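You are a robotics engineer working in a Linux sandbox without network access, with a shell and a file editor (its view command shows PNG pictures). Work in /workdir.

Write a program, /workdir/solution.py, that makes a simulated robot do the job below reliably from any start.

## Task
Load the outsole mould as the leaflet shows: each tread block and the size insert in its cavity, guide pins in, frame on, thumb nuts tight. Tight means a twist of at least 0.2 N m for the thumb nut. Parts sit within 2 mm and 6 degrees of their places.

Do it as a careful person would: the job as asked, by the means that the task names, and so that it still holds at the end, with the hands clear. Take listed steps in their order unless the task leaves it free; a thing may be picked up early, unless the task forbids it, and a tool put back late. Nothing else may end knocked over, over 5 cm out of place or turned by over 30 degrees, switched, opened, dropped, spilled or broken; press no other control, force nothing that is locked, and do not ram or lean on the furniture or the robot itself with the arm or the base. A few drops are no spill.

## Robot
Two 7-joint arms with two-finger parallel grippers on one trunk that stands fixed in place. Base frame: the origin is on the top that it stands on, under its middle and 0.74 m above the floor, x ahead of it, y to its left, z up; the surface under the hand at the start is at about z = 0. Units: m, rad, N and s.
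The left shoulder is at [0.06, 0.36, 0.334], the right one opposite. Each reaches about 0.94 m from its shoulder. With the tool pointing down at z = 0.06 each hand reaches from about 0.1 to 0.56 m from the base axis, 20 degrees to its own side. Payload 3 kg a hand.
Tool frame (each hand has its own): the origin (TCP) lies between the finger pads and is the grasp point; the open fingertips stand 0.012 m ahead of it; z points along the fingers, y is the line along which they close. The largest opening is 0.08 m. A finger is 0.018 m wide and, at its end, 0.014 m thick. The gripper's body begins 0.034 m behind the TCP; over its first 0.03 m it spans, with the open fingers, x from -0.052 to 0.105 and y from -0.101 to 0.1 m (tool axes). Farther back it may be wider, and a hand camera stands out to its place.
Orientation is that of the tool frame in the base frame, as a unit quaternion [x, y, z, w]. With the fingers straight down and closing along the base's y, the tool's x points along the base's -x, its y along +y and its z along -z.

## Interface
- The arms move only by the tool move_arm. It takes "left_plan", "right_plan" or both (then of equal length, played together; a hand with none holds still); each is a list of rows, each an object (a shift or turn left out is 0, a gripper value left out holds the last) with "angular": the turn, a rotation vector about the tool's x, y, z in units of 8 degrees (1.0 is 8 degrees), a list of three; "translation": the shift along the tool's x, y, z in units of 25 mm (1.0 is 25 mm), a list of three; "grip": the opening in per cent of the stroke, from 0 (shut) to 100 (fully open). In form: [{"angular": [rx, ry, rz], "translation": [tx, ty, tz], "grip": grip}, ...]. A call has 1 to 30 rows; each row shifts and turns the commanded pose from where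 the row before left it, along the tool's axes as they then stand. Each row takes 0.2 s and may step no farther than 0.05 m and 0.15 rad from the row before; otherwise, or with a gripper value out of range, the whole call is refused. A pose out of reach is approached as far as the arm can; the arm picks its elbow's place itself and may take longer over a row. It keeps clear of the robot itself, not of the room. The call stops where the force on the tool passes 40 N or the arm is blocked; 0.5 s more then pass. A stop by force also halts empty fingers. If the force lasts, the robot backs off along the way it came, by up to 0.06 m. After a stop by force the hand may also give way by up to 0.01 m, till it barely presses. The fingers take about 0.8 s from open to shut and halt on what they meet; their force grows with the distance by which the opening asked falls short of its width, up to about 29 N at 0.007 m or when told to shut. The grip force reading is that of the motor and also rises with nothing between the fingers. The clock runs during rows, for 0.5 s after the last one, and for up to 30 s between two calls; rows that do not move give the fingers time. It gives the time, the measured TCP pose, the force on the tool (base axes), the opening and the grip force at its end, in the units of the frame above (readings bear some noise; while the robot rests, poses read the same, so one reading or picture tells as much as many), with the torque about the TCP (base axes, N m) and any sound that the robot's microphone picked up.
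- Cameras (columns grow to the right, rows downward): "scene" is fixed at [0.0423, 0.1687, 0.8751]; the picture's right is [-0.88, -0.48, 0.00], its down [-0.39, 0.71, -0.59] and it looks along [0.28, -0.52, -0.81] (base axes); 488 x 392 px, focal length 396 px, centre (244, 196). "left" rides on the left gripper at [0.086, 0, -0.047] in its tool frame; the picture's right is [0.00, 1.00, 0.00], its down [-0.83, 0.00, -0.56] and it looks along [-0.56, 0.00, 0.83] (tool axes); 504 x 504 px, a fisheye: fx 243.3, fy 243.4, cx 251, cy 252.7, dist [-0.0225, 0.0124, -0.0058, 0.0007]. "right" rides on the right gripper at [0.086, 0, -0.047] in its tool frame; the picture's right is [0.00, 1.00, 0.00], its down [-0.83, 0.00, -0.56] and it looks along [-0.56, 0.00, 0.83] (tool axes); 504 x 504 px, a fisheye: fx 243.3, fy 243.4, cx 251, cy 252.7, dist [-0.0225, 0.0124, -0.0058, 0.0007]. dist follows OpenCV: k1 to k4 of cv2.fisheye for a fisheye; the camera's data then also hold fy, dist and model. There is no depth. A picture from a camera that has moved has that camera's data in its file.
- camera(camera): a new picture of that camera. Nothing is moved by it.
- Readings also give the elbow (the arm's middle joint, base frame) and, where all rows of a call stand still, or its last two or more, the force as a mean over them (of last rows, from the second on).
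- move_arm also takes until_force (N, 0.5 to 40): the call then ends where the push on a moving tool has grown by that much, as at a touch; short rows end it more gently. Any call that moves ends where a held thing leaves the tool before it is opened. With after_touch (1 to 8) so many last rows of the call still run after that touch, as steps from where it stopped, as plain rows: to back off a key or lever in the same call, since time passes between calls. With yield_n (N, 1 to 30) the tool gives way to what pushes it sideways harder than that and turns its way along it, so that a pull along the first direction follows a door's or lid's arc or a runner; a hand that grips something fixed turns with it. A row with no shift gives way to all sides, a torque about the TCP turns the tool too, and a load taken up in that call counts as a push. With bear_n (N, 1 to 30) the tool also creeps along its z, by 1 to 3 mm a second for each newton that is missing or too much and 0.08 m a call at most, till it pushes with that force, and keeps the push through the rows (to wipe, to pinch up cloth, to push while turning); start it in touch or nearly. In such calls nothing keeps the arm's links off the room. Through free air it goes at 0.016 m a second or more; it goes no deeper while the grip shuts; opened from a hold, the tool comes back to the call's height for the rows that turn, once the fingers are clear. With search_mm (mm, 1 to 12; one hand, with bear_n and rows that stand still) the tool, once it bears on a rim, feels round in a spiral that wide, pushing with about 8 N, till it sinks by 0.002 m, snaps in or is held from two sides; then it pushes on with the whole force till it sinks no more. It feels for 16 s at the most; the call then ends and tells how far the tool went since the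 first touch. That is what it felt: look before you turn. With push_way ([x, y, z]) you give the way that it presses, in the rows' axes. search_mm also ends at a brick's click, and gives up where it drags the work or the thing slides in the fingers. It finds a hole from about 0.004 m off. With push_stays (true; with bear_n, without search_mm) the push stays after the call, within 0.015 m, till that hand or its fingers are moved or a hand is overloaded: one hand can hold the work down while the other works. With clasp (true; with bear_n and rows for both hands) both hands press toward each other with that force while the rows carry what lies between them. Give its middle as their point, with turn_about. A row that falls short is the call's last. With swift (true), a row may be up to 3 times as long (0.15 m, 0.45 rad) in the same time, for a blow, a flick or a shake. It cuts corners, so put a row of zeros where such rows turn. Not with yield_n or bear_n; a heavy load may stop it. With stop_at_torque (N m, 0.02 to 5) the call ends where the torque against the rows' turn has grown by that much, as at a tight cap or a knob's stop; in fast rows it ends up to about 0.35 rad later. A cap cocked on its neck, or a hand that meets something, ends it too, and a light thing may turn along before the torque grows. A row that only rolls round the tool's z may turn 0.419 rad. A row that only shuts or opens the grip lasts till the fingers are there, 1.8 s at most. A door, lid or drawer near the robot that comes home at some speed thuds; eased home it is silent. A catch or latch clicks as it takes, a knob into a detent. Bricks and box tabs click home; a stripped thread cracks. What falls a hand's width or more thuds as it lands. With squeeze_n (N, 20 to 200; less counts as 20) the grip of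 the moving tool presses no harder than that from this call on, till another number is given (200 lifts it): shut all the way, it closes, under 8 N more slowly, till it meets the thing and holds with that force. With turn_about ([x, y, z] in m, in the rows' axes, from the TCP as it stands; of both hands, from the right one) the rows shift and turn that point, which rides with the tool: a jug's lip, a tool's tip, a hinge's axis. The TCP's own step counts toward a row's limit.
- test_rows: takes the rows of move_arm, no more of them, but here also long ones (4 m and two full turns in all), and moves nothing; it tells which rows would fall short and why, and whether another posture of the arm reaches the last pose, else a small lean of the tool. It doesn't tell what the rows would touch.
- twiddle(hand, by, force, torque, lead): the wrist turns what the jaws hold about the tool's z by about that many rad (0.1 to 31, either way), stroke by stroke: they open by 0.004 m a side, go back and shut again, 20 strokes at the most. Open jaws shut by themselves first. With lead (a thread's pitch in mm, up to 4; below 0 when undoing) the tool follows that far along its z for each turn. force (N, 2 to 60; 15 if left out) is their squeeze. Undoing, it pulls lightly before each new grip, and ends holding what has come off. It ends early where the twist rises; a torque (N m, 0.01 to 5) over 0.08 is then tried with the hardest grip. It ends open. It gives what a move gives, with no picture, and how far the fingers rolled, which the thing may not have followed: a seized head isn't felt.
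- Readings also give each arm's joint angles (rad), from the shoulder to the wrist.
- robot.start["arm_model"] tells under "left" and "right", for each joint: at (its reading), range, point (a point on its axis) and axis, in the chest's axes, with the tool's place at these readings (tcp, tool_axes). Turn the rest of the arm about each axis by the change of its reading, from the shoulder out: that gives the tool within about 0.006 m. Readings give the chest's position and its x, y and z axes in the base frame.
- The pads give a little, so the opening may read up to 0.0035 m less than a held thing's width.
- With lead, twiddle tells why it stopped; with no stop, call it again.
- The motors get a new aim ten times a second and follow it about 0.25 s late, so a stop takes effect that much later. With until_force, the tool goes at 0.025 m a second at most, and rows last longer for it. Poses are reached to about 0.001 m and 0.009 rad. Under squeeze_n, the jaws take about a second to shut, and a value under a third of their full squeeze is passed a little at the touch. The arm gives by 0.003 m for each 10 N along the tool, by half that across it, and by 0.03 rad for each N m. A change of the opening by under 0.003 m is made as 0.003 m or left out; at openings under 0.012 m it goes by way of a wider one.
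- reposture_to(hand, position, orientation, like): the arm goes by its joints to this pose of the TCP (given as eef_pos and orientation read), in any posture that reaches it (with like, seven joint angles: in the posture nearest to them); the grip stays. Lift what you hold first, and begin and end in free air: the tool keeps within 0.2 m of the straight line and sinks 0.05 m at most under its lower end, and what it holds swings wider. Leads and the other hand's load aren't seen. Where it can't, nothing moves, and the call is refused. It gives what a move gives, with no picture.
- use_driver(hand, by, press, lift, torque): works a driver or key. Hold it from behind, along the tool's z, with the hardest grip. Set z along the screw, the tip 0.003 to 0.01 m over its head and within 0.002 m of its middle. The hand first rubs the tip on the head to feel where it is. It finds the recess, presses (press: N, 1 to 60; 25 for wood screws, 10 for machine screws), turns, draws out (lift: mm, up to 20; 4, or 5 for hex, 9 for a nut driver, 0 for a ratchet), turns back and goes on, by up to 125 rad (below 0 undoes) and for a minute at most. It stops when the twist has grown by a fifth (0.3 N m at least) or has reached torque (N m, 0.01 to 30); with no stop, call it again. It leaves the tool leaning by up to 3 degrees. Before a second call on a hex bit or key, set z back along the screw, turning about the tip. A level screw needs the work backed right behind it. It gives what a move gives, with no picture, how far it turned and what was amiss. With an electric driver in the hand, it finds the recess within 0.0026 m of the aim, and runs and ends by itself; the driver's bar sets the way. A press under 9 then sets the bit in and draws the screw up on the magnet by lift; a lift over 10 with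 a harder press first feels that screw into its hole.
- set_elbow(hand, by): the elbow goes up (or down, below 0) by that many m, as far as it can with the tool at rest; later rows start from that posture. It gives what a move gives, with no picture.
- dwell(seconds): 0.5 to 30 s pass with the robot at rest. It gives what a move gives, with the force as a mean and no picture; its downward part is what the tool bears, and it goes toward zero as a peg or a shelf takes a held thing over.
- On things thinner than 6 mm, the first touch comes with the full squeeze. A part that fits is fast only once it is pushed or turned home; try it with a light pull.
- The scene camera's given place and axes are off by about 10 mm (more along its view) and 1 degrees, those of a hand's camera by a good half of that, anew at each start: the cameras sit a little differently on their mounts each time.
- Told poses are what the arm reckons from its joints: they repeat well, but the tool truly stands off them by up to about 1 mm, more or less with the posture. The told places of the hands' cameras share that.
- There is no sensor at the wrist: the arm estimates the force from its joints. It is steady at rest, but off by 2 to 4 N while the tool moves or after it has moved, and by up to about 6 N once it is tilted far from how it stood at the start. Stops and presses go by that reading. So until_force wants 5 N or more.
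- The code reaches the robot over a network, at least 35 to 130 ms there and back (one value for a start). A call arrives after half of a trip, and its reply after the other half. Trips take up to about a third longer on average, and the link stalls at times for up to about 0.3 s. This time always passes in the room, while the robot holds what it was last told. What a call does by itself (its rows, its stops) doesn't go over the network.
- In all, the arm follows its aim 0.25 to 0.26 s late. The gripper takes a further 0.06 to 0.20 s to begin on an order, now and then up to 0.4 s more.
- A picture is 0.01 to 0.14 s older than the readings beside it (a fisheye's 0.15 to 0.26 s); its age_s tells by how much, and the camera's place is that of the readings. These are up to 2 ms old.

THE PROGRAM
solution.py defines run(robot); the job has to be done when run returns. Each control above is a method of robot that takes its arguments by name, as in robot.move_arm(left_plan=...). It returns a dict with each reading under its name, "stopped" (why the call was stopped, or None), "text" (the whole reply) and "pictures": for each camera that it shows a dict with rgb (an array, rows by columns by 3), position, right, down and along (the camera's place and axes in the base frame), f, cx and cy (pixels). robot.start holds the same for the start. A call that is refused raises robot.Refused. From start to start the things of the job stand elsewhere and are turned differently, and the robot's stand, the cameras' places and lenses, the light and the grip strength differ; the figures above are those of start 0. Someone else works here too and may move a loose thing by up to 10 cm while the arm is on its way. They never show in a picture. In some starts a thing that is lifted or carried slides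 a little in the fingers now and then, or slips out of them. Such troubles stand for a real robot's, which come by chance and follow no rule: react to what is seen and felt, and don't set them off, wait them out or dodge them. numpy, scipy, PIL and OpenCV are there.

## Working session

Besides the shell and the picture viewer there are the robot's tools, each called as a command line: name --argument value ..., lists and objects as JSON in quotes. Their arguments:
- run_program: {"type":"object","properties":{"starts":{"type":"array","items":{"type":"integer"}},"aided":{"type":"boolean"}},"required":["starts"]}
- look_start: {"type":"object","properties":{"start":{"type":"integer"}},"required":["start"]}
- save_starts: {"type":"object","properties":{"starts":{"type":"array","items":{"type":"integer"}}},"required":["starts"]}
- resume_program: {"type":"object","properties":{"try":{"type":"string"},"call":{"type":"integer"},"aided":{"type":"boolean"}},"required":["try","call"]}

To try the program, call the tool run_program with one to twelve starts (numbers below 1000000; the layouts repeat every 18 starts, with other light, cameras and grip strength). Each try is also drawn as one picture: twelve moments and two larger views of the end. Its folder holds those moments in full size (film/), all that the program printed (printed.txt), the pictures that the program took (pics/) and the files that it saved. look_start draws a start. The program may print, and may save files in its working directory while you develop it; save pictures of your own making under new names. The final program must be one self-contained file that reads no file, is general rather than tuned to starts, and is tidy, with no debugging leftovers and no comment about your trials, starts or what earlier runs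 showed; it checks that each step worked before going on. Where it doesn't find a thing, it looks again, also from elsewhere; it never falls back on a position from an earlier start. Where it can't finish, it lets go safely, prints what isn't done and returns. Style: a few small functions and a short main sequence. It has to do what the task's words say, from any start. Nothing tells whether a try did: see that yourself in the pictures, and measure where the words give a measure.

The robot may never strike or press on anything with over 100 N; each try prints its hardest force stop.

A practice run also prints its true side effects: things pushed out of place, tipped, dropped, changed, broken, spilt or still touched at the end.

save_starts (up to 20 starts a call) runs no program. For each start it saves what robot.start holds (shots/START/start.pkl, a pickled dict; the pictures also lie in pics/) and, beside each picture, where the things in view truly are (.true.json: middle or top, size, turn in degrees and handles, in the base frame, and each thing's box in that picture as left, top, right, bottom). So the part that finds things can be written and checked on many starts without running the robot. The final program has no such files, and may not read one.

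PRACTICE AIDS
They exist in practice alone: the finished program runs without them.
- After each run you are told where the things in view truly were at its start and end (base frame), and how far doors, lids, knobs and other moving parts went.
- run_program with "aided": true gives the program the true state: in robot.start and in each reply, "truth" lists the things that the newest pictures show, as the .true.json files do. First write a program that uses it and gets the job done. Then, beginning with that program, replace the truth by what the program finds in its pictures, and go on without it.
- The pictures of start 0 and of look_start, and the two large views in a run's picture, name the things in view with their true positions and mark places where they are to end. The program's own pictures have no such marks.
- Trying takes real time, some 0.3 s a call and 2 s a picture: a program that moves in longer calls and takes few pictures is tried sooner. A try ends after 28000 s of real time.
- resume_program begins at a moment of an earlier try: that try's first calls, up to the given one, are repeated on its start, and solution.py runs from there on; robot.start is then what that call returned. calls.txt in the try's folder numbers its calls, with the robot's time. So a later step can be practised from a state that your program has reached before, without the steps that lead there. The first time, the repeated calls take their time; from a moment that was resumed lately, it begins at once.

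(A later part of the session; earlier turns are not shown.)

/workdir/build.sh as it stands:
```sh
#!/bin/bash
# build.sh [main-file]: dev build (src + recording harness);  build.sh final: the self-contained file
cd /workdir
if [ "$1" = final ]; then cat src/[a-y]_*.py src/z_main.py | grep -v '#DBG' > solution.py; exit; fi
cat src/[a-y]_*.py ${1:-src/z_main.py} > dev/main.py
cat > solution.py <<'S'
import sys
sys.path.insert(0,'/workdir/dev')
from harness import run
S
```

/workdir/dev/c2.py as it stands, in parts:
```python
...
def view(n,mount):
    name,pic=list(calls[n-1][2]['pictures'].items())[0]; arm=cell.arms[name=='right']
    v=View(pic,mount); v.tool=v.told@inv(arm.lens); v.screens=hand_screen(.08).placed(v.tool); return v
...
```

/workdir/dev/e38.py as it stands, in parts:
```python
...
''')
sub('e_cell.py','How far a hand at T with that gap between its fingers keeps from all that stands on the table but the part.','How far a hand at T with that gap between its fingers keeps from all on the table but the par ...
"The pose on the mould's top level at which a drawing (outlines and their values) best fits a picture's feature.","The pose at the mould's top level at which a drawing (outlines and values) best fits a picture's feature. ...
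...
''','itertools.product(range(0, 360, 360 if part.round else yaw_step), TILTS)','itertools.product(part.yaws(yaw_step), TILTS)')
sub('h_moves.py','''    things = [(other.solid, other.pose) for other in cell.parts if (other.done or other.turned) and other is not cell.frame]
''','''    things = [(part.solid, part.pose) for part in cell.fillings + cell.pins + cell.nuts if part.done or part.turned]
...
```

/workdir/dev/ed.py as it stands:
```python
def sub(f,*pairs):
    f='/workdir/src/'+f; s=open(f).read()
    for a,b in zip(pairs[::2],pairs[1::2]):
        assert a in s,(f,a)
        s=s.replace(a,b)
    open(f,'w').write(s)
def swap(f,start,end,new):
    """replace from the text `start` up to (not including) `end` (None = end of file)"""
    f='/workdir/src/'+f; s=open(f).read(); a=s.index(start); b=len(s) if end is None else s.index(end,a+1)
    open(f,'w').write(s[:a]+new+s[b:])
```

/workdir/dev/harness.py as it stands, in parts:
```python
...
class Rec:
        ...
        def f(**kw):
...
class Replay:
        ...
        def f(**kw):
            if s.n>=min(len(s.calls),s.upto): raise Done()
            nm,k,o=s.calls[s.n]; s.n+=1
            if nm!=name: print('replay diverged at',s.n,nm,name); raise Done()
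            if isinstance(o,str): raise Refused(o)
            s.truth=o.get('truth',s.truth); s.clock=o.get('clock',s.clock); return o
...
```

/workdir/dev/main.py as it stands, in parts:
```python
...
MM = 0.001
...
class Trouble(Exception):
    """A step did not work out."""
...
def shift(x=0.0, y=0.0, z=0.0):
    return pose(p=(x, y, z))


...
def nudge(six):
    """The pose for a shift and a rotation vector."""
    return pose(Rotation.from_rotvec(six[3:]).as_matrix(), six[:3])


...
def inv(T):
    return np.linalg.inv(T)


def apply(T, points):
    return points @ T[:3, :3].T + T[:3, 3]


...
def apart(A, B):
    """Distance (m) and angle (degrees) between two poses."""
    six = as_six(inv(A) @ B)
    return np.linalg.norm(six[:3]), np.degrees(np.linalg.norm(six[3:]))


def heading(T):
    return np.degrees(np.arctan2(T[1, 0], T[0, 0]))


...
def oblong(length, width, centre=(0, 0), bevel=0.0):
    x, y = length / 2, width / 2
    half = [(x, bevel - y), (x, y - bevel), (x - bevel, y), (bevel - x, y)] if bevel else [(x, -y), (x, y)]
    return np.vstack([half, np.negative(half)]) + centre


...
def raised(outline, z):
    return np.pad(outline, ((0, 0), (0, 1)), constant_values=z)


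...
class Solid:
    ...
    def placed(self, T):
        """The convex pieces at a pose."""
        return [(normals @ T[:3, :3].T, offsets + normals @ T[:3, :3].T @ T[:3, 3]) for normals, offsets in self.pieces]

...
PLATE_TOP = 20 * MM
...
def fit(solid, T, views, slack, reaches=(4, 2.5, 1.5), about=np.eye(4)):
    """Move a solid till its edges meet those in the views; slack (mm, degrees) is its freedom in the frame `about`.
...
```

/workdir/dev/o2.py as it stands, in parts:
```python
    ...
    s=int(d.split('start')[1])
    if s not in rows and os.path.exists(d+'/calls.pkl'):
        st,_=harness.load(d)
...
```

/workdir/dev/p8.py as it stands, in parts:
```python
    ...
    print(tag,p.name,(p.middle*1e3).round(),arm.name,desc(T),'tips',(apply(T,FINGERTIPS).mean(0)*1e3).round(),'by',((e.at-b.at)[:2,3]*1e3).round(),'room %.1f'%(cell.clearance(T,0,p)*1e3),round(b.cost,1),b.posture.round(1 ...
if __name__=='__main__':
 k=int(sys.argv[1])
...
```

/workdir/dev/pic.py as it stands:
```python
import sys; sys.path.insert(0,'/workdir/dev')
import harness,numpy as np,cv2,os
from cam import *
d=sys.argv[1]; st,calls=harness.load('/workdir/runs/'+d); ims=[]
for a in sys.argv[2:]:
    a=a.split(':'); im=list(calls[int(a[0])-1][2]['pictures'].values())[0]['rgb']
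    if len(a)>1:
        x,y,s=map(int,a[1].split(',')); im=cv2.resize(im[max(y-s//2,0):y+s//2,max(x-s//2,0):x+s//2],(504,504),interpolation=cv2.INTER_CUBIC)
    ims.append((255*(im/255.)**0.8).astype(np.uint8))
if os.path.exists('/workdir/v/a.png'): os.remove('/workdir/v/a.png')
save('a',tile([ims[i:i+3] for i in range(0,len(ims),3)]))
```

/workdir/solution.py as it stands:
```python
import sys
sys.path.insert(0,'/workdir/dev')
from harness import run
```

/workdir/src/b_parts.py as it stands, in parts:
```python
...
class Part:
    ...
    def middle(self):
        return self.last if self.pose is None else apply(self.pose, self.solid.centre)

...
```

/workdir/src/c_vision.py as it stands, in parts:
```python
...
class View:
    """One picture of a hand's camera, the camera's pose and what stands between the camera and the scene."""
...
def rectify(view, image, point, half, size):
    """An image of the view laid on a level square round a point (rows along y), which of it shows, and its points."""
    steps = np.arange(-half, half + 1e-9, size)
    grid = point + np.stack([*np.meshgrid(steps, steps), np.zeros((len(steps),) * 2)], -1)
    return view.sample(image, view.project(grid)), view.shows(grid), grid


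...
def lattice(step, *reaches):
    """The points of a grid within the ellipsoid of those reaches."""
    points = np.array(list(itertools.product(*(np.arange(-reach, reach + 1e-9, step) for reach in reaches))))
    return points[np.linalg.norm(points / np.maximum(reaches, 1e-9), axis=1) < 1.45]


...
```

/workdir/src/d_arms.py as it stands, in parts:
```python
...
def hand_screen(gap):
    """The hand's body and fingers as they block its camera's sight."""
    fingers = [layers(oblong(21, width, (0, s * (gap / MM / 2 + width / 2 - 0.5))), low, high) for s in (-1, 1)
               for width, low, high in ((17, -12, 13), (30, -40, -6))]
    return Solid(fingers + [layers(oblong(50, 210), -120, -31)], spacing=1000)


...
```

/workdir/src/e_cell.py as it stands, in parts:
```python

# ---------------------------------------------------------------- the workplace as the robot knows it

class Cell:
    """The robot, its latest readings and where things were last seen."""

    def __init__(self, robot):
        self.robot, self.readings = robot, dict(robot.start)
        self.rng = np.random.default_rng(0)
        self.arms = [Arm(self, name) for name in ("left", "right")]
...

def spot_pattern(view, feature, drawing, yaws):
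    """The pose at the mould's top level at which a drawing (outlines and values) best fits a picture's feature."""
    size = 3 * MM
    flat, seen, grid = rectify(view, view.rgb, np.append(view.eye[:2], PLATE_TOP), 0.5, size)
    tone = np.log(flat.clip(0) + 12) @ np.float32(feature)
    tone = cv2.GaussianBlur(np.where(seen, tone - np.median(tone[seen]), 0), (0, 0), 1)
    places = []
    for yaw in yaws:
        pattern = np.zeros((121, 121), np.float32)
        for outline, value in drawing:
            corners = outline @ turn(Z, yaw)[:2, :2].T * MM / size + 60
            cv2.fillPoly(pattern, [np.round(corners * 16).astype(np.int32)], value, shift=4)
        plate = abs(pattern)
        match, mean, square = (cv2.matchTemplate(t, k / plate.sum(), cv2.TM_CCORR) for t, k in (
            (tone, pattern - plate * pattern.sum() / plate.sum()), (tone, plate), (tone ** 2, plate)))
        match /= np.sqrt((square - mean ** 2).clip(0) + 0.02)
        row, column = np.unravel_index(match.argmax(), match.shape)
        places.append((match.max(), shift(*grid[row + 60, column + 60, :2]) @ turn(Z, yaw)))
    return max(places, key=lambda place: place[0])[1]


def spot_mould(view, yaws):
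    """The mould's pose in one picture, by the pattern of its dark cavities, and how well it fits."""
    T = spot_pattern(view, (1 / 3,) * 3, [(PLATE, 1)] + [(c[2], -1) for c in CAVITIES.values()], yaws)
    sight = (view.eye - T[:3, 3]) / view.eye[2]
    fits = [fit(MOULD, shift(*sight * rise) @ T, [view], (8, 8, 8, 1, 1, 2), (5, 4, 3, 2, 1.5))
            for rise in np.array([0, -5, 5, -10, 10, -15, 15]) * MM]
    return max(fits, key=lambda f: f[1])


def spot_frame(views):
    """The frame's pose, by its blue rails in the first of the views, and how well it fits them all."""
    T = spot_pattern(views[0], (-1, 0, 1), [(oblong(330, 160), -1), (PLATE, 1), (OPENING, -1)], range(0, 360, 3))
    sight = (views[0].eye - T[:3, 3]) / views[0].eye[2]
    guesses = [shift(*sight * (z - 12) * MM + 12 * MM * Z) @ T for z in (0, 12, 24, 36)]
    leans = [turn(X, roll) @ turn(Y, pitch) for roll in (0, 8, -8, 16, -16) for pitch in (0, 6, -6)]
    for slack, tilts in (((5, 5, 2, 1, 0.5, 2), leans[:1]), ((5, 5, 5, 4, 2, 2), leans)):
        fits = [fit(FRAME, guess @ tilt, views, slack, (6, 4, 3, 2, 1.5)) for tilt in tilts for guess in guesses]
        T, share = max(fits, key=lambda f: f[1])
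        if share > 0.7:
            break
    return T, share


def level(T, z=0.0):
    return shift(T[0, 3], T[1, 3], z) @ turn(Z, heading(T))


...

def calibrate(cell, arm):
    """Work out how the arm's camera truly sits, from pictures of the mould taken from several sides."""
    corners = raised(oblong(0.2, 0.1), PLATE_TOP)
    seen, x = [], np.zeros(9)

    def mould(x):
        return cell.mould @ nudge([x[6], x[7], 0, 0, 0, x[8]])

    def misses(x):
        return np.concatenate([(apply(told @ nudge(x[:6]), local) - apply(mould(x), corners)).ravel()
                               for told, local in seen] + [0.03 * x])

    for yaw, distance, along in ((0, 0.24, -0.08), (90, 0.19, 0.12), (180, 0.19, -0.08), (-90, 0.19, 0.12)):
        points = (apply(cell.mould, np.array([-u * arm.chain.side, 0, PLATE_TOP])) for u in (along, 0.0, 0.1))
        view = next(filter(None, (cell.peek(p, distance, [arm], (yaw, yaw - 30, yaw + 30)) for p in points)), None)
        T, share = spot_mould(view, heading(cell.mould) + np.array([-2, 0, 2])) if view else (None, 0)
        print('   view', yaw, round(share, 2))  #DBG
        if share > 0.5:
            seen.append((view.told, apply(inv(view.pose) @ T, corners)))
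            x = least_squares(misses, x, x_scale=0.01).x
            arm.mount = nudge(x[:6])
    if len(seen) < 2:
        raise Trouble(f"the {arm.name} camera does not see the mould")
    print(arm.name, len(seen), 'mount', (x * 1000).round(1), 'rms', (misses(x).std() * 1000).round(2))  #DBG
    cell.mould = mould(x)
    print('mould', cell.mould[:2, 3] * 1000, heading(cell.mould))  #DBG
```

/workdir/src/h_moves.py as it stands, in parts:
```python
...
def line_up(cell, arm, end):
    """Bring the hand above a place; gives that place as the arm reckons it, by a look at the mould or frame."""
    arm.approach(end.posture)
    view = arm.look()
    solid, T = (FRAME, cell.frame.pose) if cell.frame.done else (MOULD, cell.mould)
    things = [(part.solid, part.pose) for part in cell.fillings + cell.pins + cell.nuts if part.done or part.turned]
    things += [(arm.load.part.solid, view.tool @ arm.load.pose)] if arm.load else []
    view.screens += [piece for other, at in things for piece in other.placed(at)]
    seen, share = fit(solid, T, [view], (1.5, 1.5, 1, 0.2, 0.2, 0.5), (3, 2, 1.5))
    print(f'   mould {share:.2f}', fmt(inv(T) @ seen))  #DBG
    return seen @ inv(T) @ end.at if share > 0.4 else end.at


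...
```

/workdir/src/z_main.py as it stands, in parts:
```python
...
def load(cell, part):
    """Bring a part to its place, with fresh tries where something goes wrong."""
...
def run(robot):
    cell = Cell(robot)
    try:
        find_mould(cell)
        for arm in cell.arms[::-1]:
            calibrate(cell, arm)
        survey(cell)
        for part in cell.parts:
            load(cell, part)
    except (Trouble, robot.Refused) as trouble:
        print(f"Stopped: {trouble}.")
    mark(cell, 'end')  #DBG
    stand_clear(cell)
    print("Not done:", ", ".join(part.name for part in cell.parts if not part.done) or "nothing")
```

```bash
cd /workdir/dev; cp -r ../src ../src_036; python3 - <<'E'
from ed import *
sub('e_cell.py','''def spot_pattern(view, feature, drawing, yaws):
    """The pose at the mould's top level at which a drawing (outlines and values) best fits a picture's feature."""
    size = 3 * MM
    flat, seen, grid = rectify(view, view.rgb, np.append(view.eye[:2], PLATE_TOP), 0.5, size)
''','''def spot_pattern(view, feature, drawing, yaws, near=None):
    """The pose at the mould's top level at which a drawing (outlines and values) best fits a picture's feature."""
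    size, (middle, half) = 3 * MM, (view.eye, 0.5) if near is None else (near, 0.24)
    flat, seen, grid = rectify(view, view.rgb, np.append(middle[:2], PLATE_TOP), half, size)
''')
swap('e_cell.py','def spot_mould(view, yaws):','def spot_frame(views):','''def spot_mould(view, yaws, near=None):
    """The mould's pose in one picture, by the pattern of its dark cavities, and how well it fits."""
    T = spot_pattern(view, (1 / 3,) * 3, [(PLATE, 1)] + [(c[2], -1) for c in CAVITIES.values()], yaws, near)
    sight = (view.eye - T[:3, 3]) / view.eye[2]
    fits = [(shift(*sight * rise) @ T, 0) for rise in np.arange(-36, 37, 6) * MM]
    for _ in range(2):
        fits = [fit(MOULD, guess, [view], (8, 8, 8, 1, 1, 2), (5, 4, 3, 2, 1.5)) for guess, _ in fits]
        fits = sorted(fits, key=lambda f: -f[1])[:3]
    return fits[0]


''')
E
grep -n "def swap" -A8 ed.py; sed -n '/^def spot_mould/,/^def spot_frame/p' ../src/e_cell.py; python3 pic.py 033_start29 5 7 9 | tail -1; cat ../runs/033_start29/log.txt
```

```text
7:def swap(f,start,end,new):
8-    """replace from the text `start` up to (not including) `end` (None = end of file)"""
9-    f='/workdir/src/'+f; s=open(f).read(); a=s.index(start); b=len(s) if end is None else s.index(end,a+1)
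10-    open(f,'w').write(s[:a]+new+s[b:])
def spot_mould(view, yaws, near=None):
    """The mould's pose in one picture, by the pattern of its dark cavities, and how well it fits."""
    T = spot_pattern(view, (1 / 3,) * 3, [(PLATE, 1)] + [(c[2], -1) for c in CAVITIES.values()], yaws, near)
    sight = (view.eye - T[:3, 3]) / view.eye[2]
    fits = [(shift(*sight * rise) @ T, 0) for rise in np.arange(-36, 37, 6) * MM]
    for _ in range(2):
        fits = [fit(MOULD, guess, [view], (8, 8, 8, 1, 1, 2), (5, 4, 3, 2, 1.5)) for guess, _ in fits]
        fits = sorted(fits, key=lambda f: -f[1])[:3]
    return fits[0]


def spot_frame(views):
Stopped: the mould is not to be seen.
end call 14 t 23
Not done: size insert, far heel block, far breast block, near heel block, near breast block, far waist block, far ball block, near waist block, near ball block, far front block, near front block, toe block, heel guide pin, toe guide pin, frame, far thumb nut, near thumb nutTraceback (most recent call last):
  File "/workdir/dev/pic.py", line 6, in <module>
    a=a.split(':'); im=list(calls[int(a[0])-1][2]['pictures'].values())[0]['rgb']
                       ~~~~~~~~~~~~~~~~~~~~~~~~~~~~~~~~~~~~~~~~~~~~~~~~^^^
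IndexError: list index out of range
```

View /workdir/v/a.png

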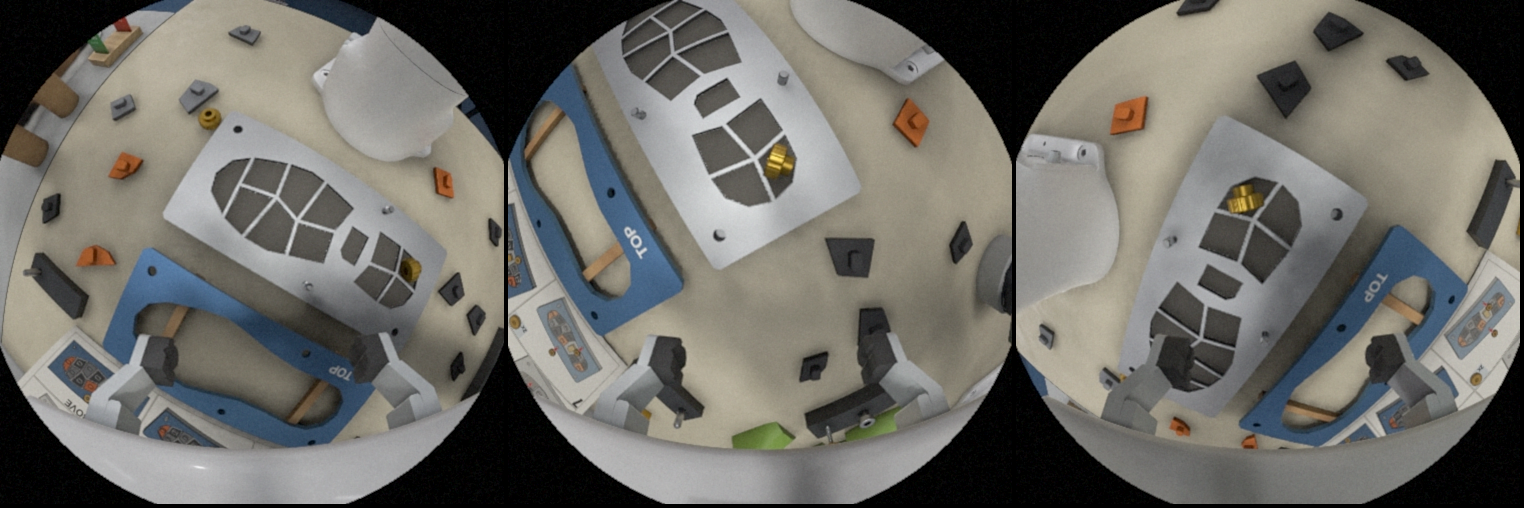

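```bash
cd /workdir/dev; grep camera ../runs/033_start29/calls.txt | tr '\n' ' '; python3 pic.py 033_start29 $(grep camera ../runs/033_start29/calls.txt | head -3 | awk '{print $1}') | tail -1
```

```text
5 7.8 s camera 7 11.3 s camera 10 16.1 s camera 12 20.2 s camera 14 23.3 s camera 
```

View /workdir/v/a.png

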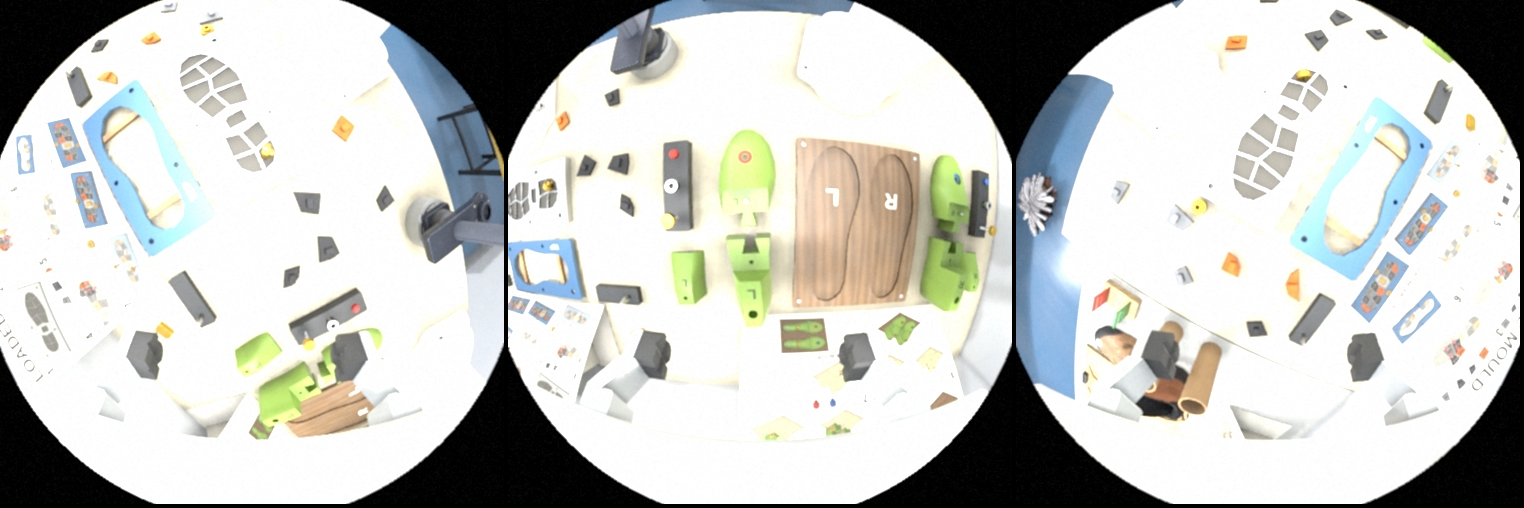

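```bash
cd /workdir/dev; python3 - <<'E'
from ed import *
swap('e_cell.py','def calibrate(cell, arm):',None,'''def calibrate(cell, arm, trust):
    """Work out how the arm's camera truly sits, from pictures of the mould taken from several sides.

    `trust` weighs the place that the mould is thought to have so far."""
    corners = raised(oblong(0.2, 0.1), PLATE_TOP)
    seen, x, weights = [], np.zeros(9), np.array([0.03] * 6 + [trust, trust, 0.3 * trust])

    def mould(x):
        return cell.mould @ nudge([x[6], x[7], 0, 0, 0, x[8]])

    def misses(x):
        return np.concatenate([(apply(told @ nudge(x[:6]), local) - apply(mould(x), corners)).ravel()
                               for told, local in seen] + [weights * x])

    for count, (yaw, distance, along) in enumerate(STANDPOINTS):
        if count >= 4 and len(seen) >= 3:
            break
        points = (apply(cell.mould, np.array([-u * arm.chain.side, 0, PLATE_TOP])) for u in (along, 0.0, 0.1))
        view = next(filter(None, (cell.peek(p, distance, [arm], (yaw, yaw - 30, yaw + 30)) for p in points)), None)
        yaws = heading(cell.mould) + np.array([-2, 0, 2])
        T, share = spot_mould(view, yaws, cell.mould[:3, 3]) if view else (None, 0)
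        print('   view', yaw, round(share, 2))  #DBG
        if share > 0.62:
            seen.append((view.told, apply(inv(view.pose) @ T, corners)))
            x = least_squares(misses, x, x_scale=0.01).x
            arm.mount = nudge(x[:6])
    if len(seen) < 2:
        raise Trouble(f"the {arm.name} camera does not see the mould")
    print(arm.name, len(seen), 'mount', (x * 1000).round(1), 'rms', (misses(x).std() * 1000).round(2))  #DBG
    cell.mould = mould(x)
    print('mould', cell.mould[:2, 3] * 1000, heading(cell.mould))  #DBG
''')
sub('e_cell.py','''# ---------------------------------------------------------------- the workplace as the robot knows it

''','''# ---------------------------------------------------------------- the workplace as the robot knows it

# Where a camera looks at the mould from: the hand's yaw, the distance and the point along the mould.
STANDPOINTS = [(0, 0.24, -0.08), (90, 0.19, 0.12), (180, 0.19, -0.08), (-90, 0.19, 0.12),
               (0, 0.19, 0.12), (60, 0.24, -0.08), (-60, 0.24, -0.08)]


''')
sub('z_main.py','''        for arm in cell.arms[::-1]:
            calibrate(cell, arm)
''','''        for arm, trust in zip(cell.arms[::-1], (0.03, 0.6)):
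            calibrate(cell, arm, trust)
''')
sub('h_moves.py','''    seen, share = fit(solid, T, [view], (1.5, 1.5, 1, 0.2, 0.2, 0.5), (3, 2, 1.5))
''','''    fits = [fit(solid, shift(*by) @ T, [view], (1.5, 1.5, 1, 0.2, 0.2, 0.5), (3, 2, 1.5))
            for by in lattice(3, 3, 3, 0) * MM]
    seen, share = max(fits, key=lambda f: f[1] - 60 * apart(f[0], T)[0])
''')
E
cd ..; ./build.sh; cat > dev/c3.py <<'E'
from at import *
import glob,sys,os
from multiprocessing import Pool
def one(d):
    st,calls=harness.load(d); cell=Cell(harness.Replay(d))
    L=open(d+'/log.txt').read().split('\n')[:14]
    shares=[l.split()[2] for l in L if l.startswith('   view')]
    if len(shares)<8: return d
    cams=[i for i,c in enumerate(calls[:60]) if c[0]=='camera']
    def view(i):
        name,pic=list(calls[i][2]['pictures'].items())[0]; arm=cell.arms[name=='right']
        v=View(pic,arm.mount); v.tool=v.told@inv(arm.lens); v.screens=hand_screen(.08).placed(v.tool); return v
    out=[]
    while True:
        T,s=spot_mould(view(cams.pop(0)),range(0,360,4))
        if s>.5: break
    cell.mould=level(T); out.append('%.2f'%s)
    import io,contextlib
    f=io.StringIO()
    for arm,trust,sh in zip(cell.arms[::-1],(.03,.6),(shares[:4],shares[4:])):
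        it=iter(sh+['0']*3); pend=[]
        def peek(p,dist,arms,yaws):
            if not pend:
                if next(it)=='0': pend.extend([None]*3)
                else: return view(cams.pop(0))
            return pend.pop()
        cell.peek=peek
        with contextlib.redirect_stdout(f): calibrate(cell,arm,trust)
    L=f.getvalue().split('\n')
    return ' '.join([d[-11:]]+out+[l.split()[2] for l in L if l.startswith('   view')]+['| %.1f %.1f %.2f'%tuple(map(float,l[6:].replace('[',' ').replace(']',' ').split())) for l in L if l.startswith('mould')])
if __name__=='__main__':
    ds=[d for d in sorted(glob.glob('/workdir/runs/03[2-6]_start*')) if os.path.exists(d+'/log.txt') and os.path.exists(d+'/calls.pkl')]
    t=time.time()
    with Pool(2) as p:
        for r in p.imap(one,ds): print(r)
    print(time.time()-t)
E
cd dev; python3 c3.py
```

```text
032_start37 0.83 0.86 0.87 0 0.88 0.88 0.95 0 0.87 | 244.9 -348.9 -89.67 | 245.1 -349.9 -89.82
032_start38 0.86 0.88 0.87 0 0.91 0.88 0.95 0 0.82 | 244.6 -349.4 -89.78 | 244.9 -351.3 -89.87
032_start43 0.94 0.96 0.92 0.93 0.94 0.93 0.96 0.94 0.95 | 244.3 -50.5 -90.11 | 245.1 -50.2 -89.98
032_start45 0.92 0.96 0.91 0.95 0.9 0.92 0.96 0.93 0.94 | 245.2 -49.5 -90.08 | 244.4 -49.5 -89.92
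032_start46 0.97 0.94 0.94 0.96 0.89 0.92 0.98 0.93 0.86 | 245.2 -249.3 -89.89 | 244.4 -250.0 -89.85
032_start49 0.88 0.95 0.93 0.91 0.85 0.9 0.92 0.9 0.91 | 244.7 -49.2 -89.72 | 244.8 -50.1 -90.01
032_start66 0.94 0.93 0.94 0 0.91 0.88 0.89 0.87 0.7 | 244.4 -299.8 -89.72 | 244.9 -300.2 -89.96
032_start69 0.94 0.94 0.94 0.95 0.9 0.88 0.93 0.88 0.8 | 245.5 -199.5 -90.11 | 244.7 -199.8 -90.16
033_start19 0.90 0.9 0.91 0 0.94 0.93 0.97 0 0.89 | 245.1 -349.8 -90.33 | 245.2 -350.1 -90.14
033_start21 0.94 0.96 0.92 0.96 0.95 0.94 0.96 0.94 0.96 | 245.6 -51.0 -90.09 | 245.4 -50.0 -89.99
033_start22 0.94 0.93 0.91 0.93 0.91 0.88 0.91 0.89 0.87 | 245.8 -150.2 -90.04 | 245.2 -150.1 -90.06
033_start24 0.91 0.94 0.91 0.93 0.89 0.94 0.96 0.94 0.92 | 244.9 -48.9 -90.19 | 244.4 -49.5 -89.97
/workdir/runs/033_start29
033_start30 0.97 0.96 0.95 0 0.89 0.86 0.92 0.9 0.72 | 245.1 -299.7 -89.77 | 244.8 -300.1 -89.86
033_start32 0.96 0.96 0.95 0 0.96 0.91 0.97 0 0.84 | 246.2 -349.5 -90.29 | 245.0 -349.6 -90.07
033_start33 0.95 0.94 0.95 0.94 0.94 0.91 0.97 0.94 0.88 | 244.2 -199.7 -90.06 | 244.7 -200.5 -90.12
033_start56 0.94 0.94 0.92 0 0.95 0.84 0.92 0 0.89 | 245.2 -350.0 -90.03 | 245.8 -349.6 -90.00
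033_start70 0.93 0.93 0.91 0.96 0.93 0.92 0.93 0.92 0.91 | 244.9 -49.7 -90.01 | 245.3 -49.5 -89.96
036_start23 0.92 0.96 0.93 0.95 0.91 0.93 0.95 0.94 0.94 | 245.8 -49.8 -90.09 | 244.7 -49.1 -89.97
036_start26 0.90 0.94 0.9 0.93 0.86 0.93 0.94 0.92 0.94 | 244.4 -49.7 -90.12 | 244.7 -50.0 -90.00
036_start28 0.96 0.94 0.91 0.96 0.91 0.93 0.97 0.94 0.87 | 244.6 -250.5 -89.95 | 244.8 -250.7 -90.03
036_start40 0.95 0.96 0.93 0.94 0.94 0.88 0.91 0.87 0.85 | 245.0 -150.2 -90.17 | 244.5 -149.4 -90.05
036_start54 0.95 0.91 0.95 0 0.95 0.92 0.96 0 0.92 | 245.5 -349.5 -89.95 | 245.2 -349.6 -89.88
036_start58 0.96 0.94 0.93 0.95 0.88 0.88 0.9 0.9 0.85 | 243.9 -150.6 -89.99 | 244.8 -149.8 -90.06
036_start61 0.93 0.96 0.95 0.96 0.89 0.94 0.95 0.92 0.92 | 244.6 -49.9 -89.98 | 245.1 -50.1 -90.00
036_start63 0.91 0.95 0.92 0.93 0.92 0.93 0.94 0.93 0.92 | 244.4 -49.5 -90.00 | 244.5 -50.2 -90.02
036_start65 0.93 0.89 0.92 0 0.94 0.9 0.95 0 0.9 | 245.1 -350.0 -90.14 | 245.2 -349.5 -89.95
036_start67 0.81 0.89 0.85 0.88 0.79 0.9 0.89 0.88 0.87 | 245.4 -50.1 -90.00 | 244.3 -50.4 -89.95
036_start68 0.96 0.92 0.93 0 0.94 0.94 0.97 0 0.88 | 246.1 -350.6 -90.28 | 245.2 -350.3 -90.22
036_start71 0.81 0.8 0.86 0 0.87 0.9 0.97 0 0.84 | 245.6 -350.0 -90.15 | 245.5 -350.2 -89.96
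134.59955215454102
```

```bash
cd /workdir; python3 dev/lint.py; ./build.sh final; wc -l solution.py; grep -n "DBG\|REC\|truth\|TRUE\|open(\|pickle" solution.py | head; grep -n "print(" solution.py; python3 -c "import ast;ast.parse(open('solution.py').read())"; cp solution.py final_037.py
```

```text
once: []
long load_frame 28
undefined: set()
2046 lines; 0 over 120
2046 solution.py
2017:            print(f"{part.name}: {trouble}")
2044:        print(f"Stopped: {trouble}.")
2046:    print("Not done:", ", ".join(part.name for part in cell.parts if not part.done) or "nothing")
```

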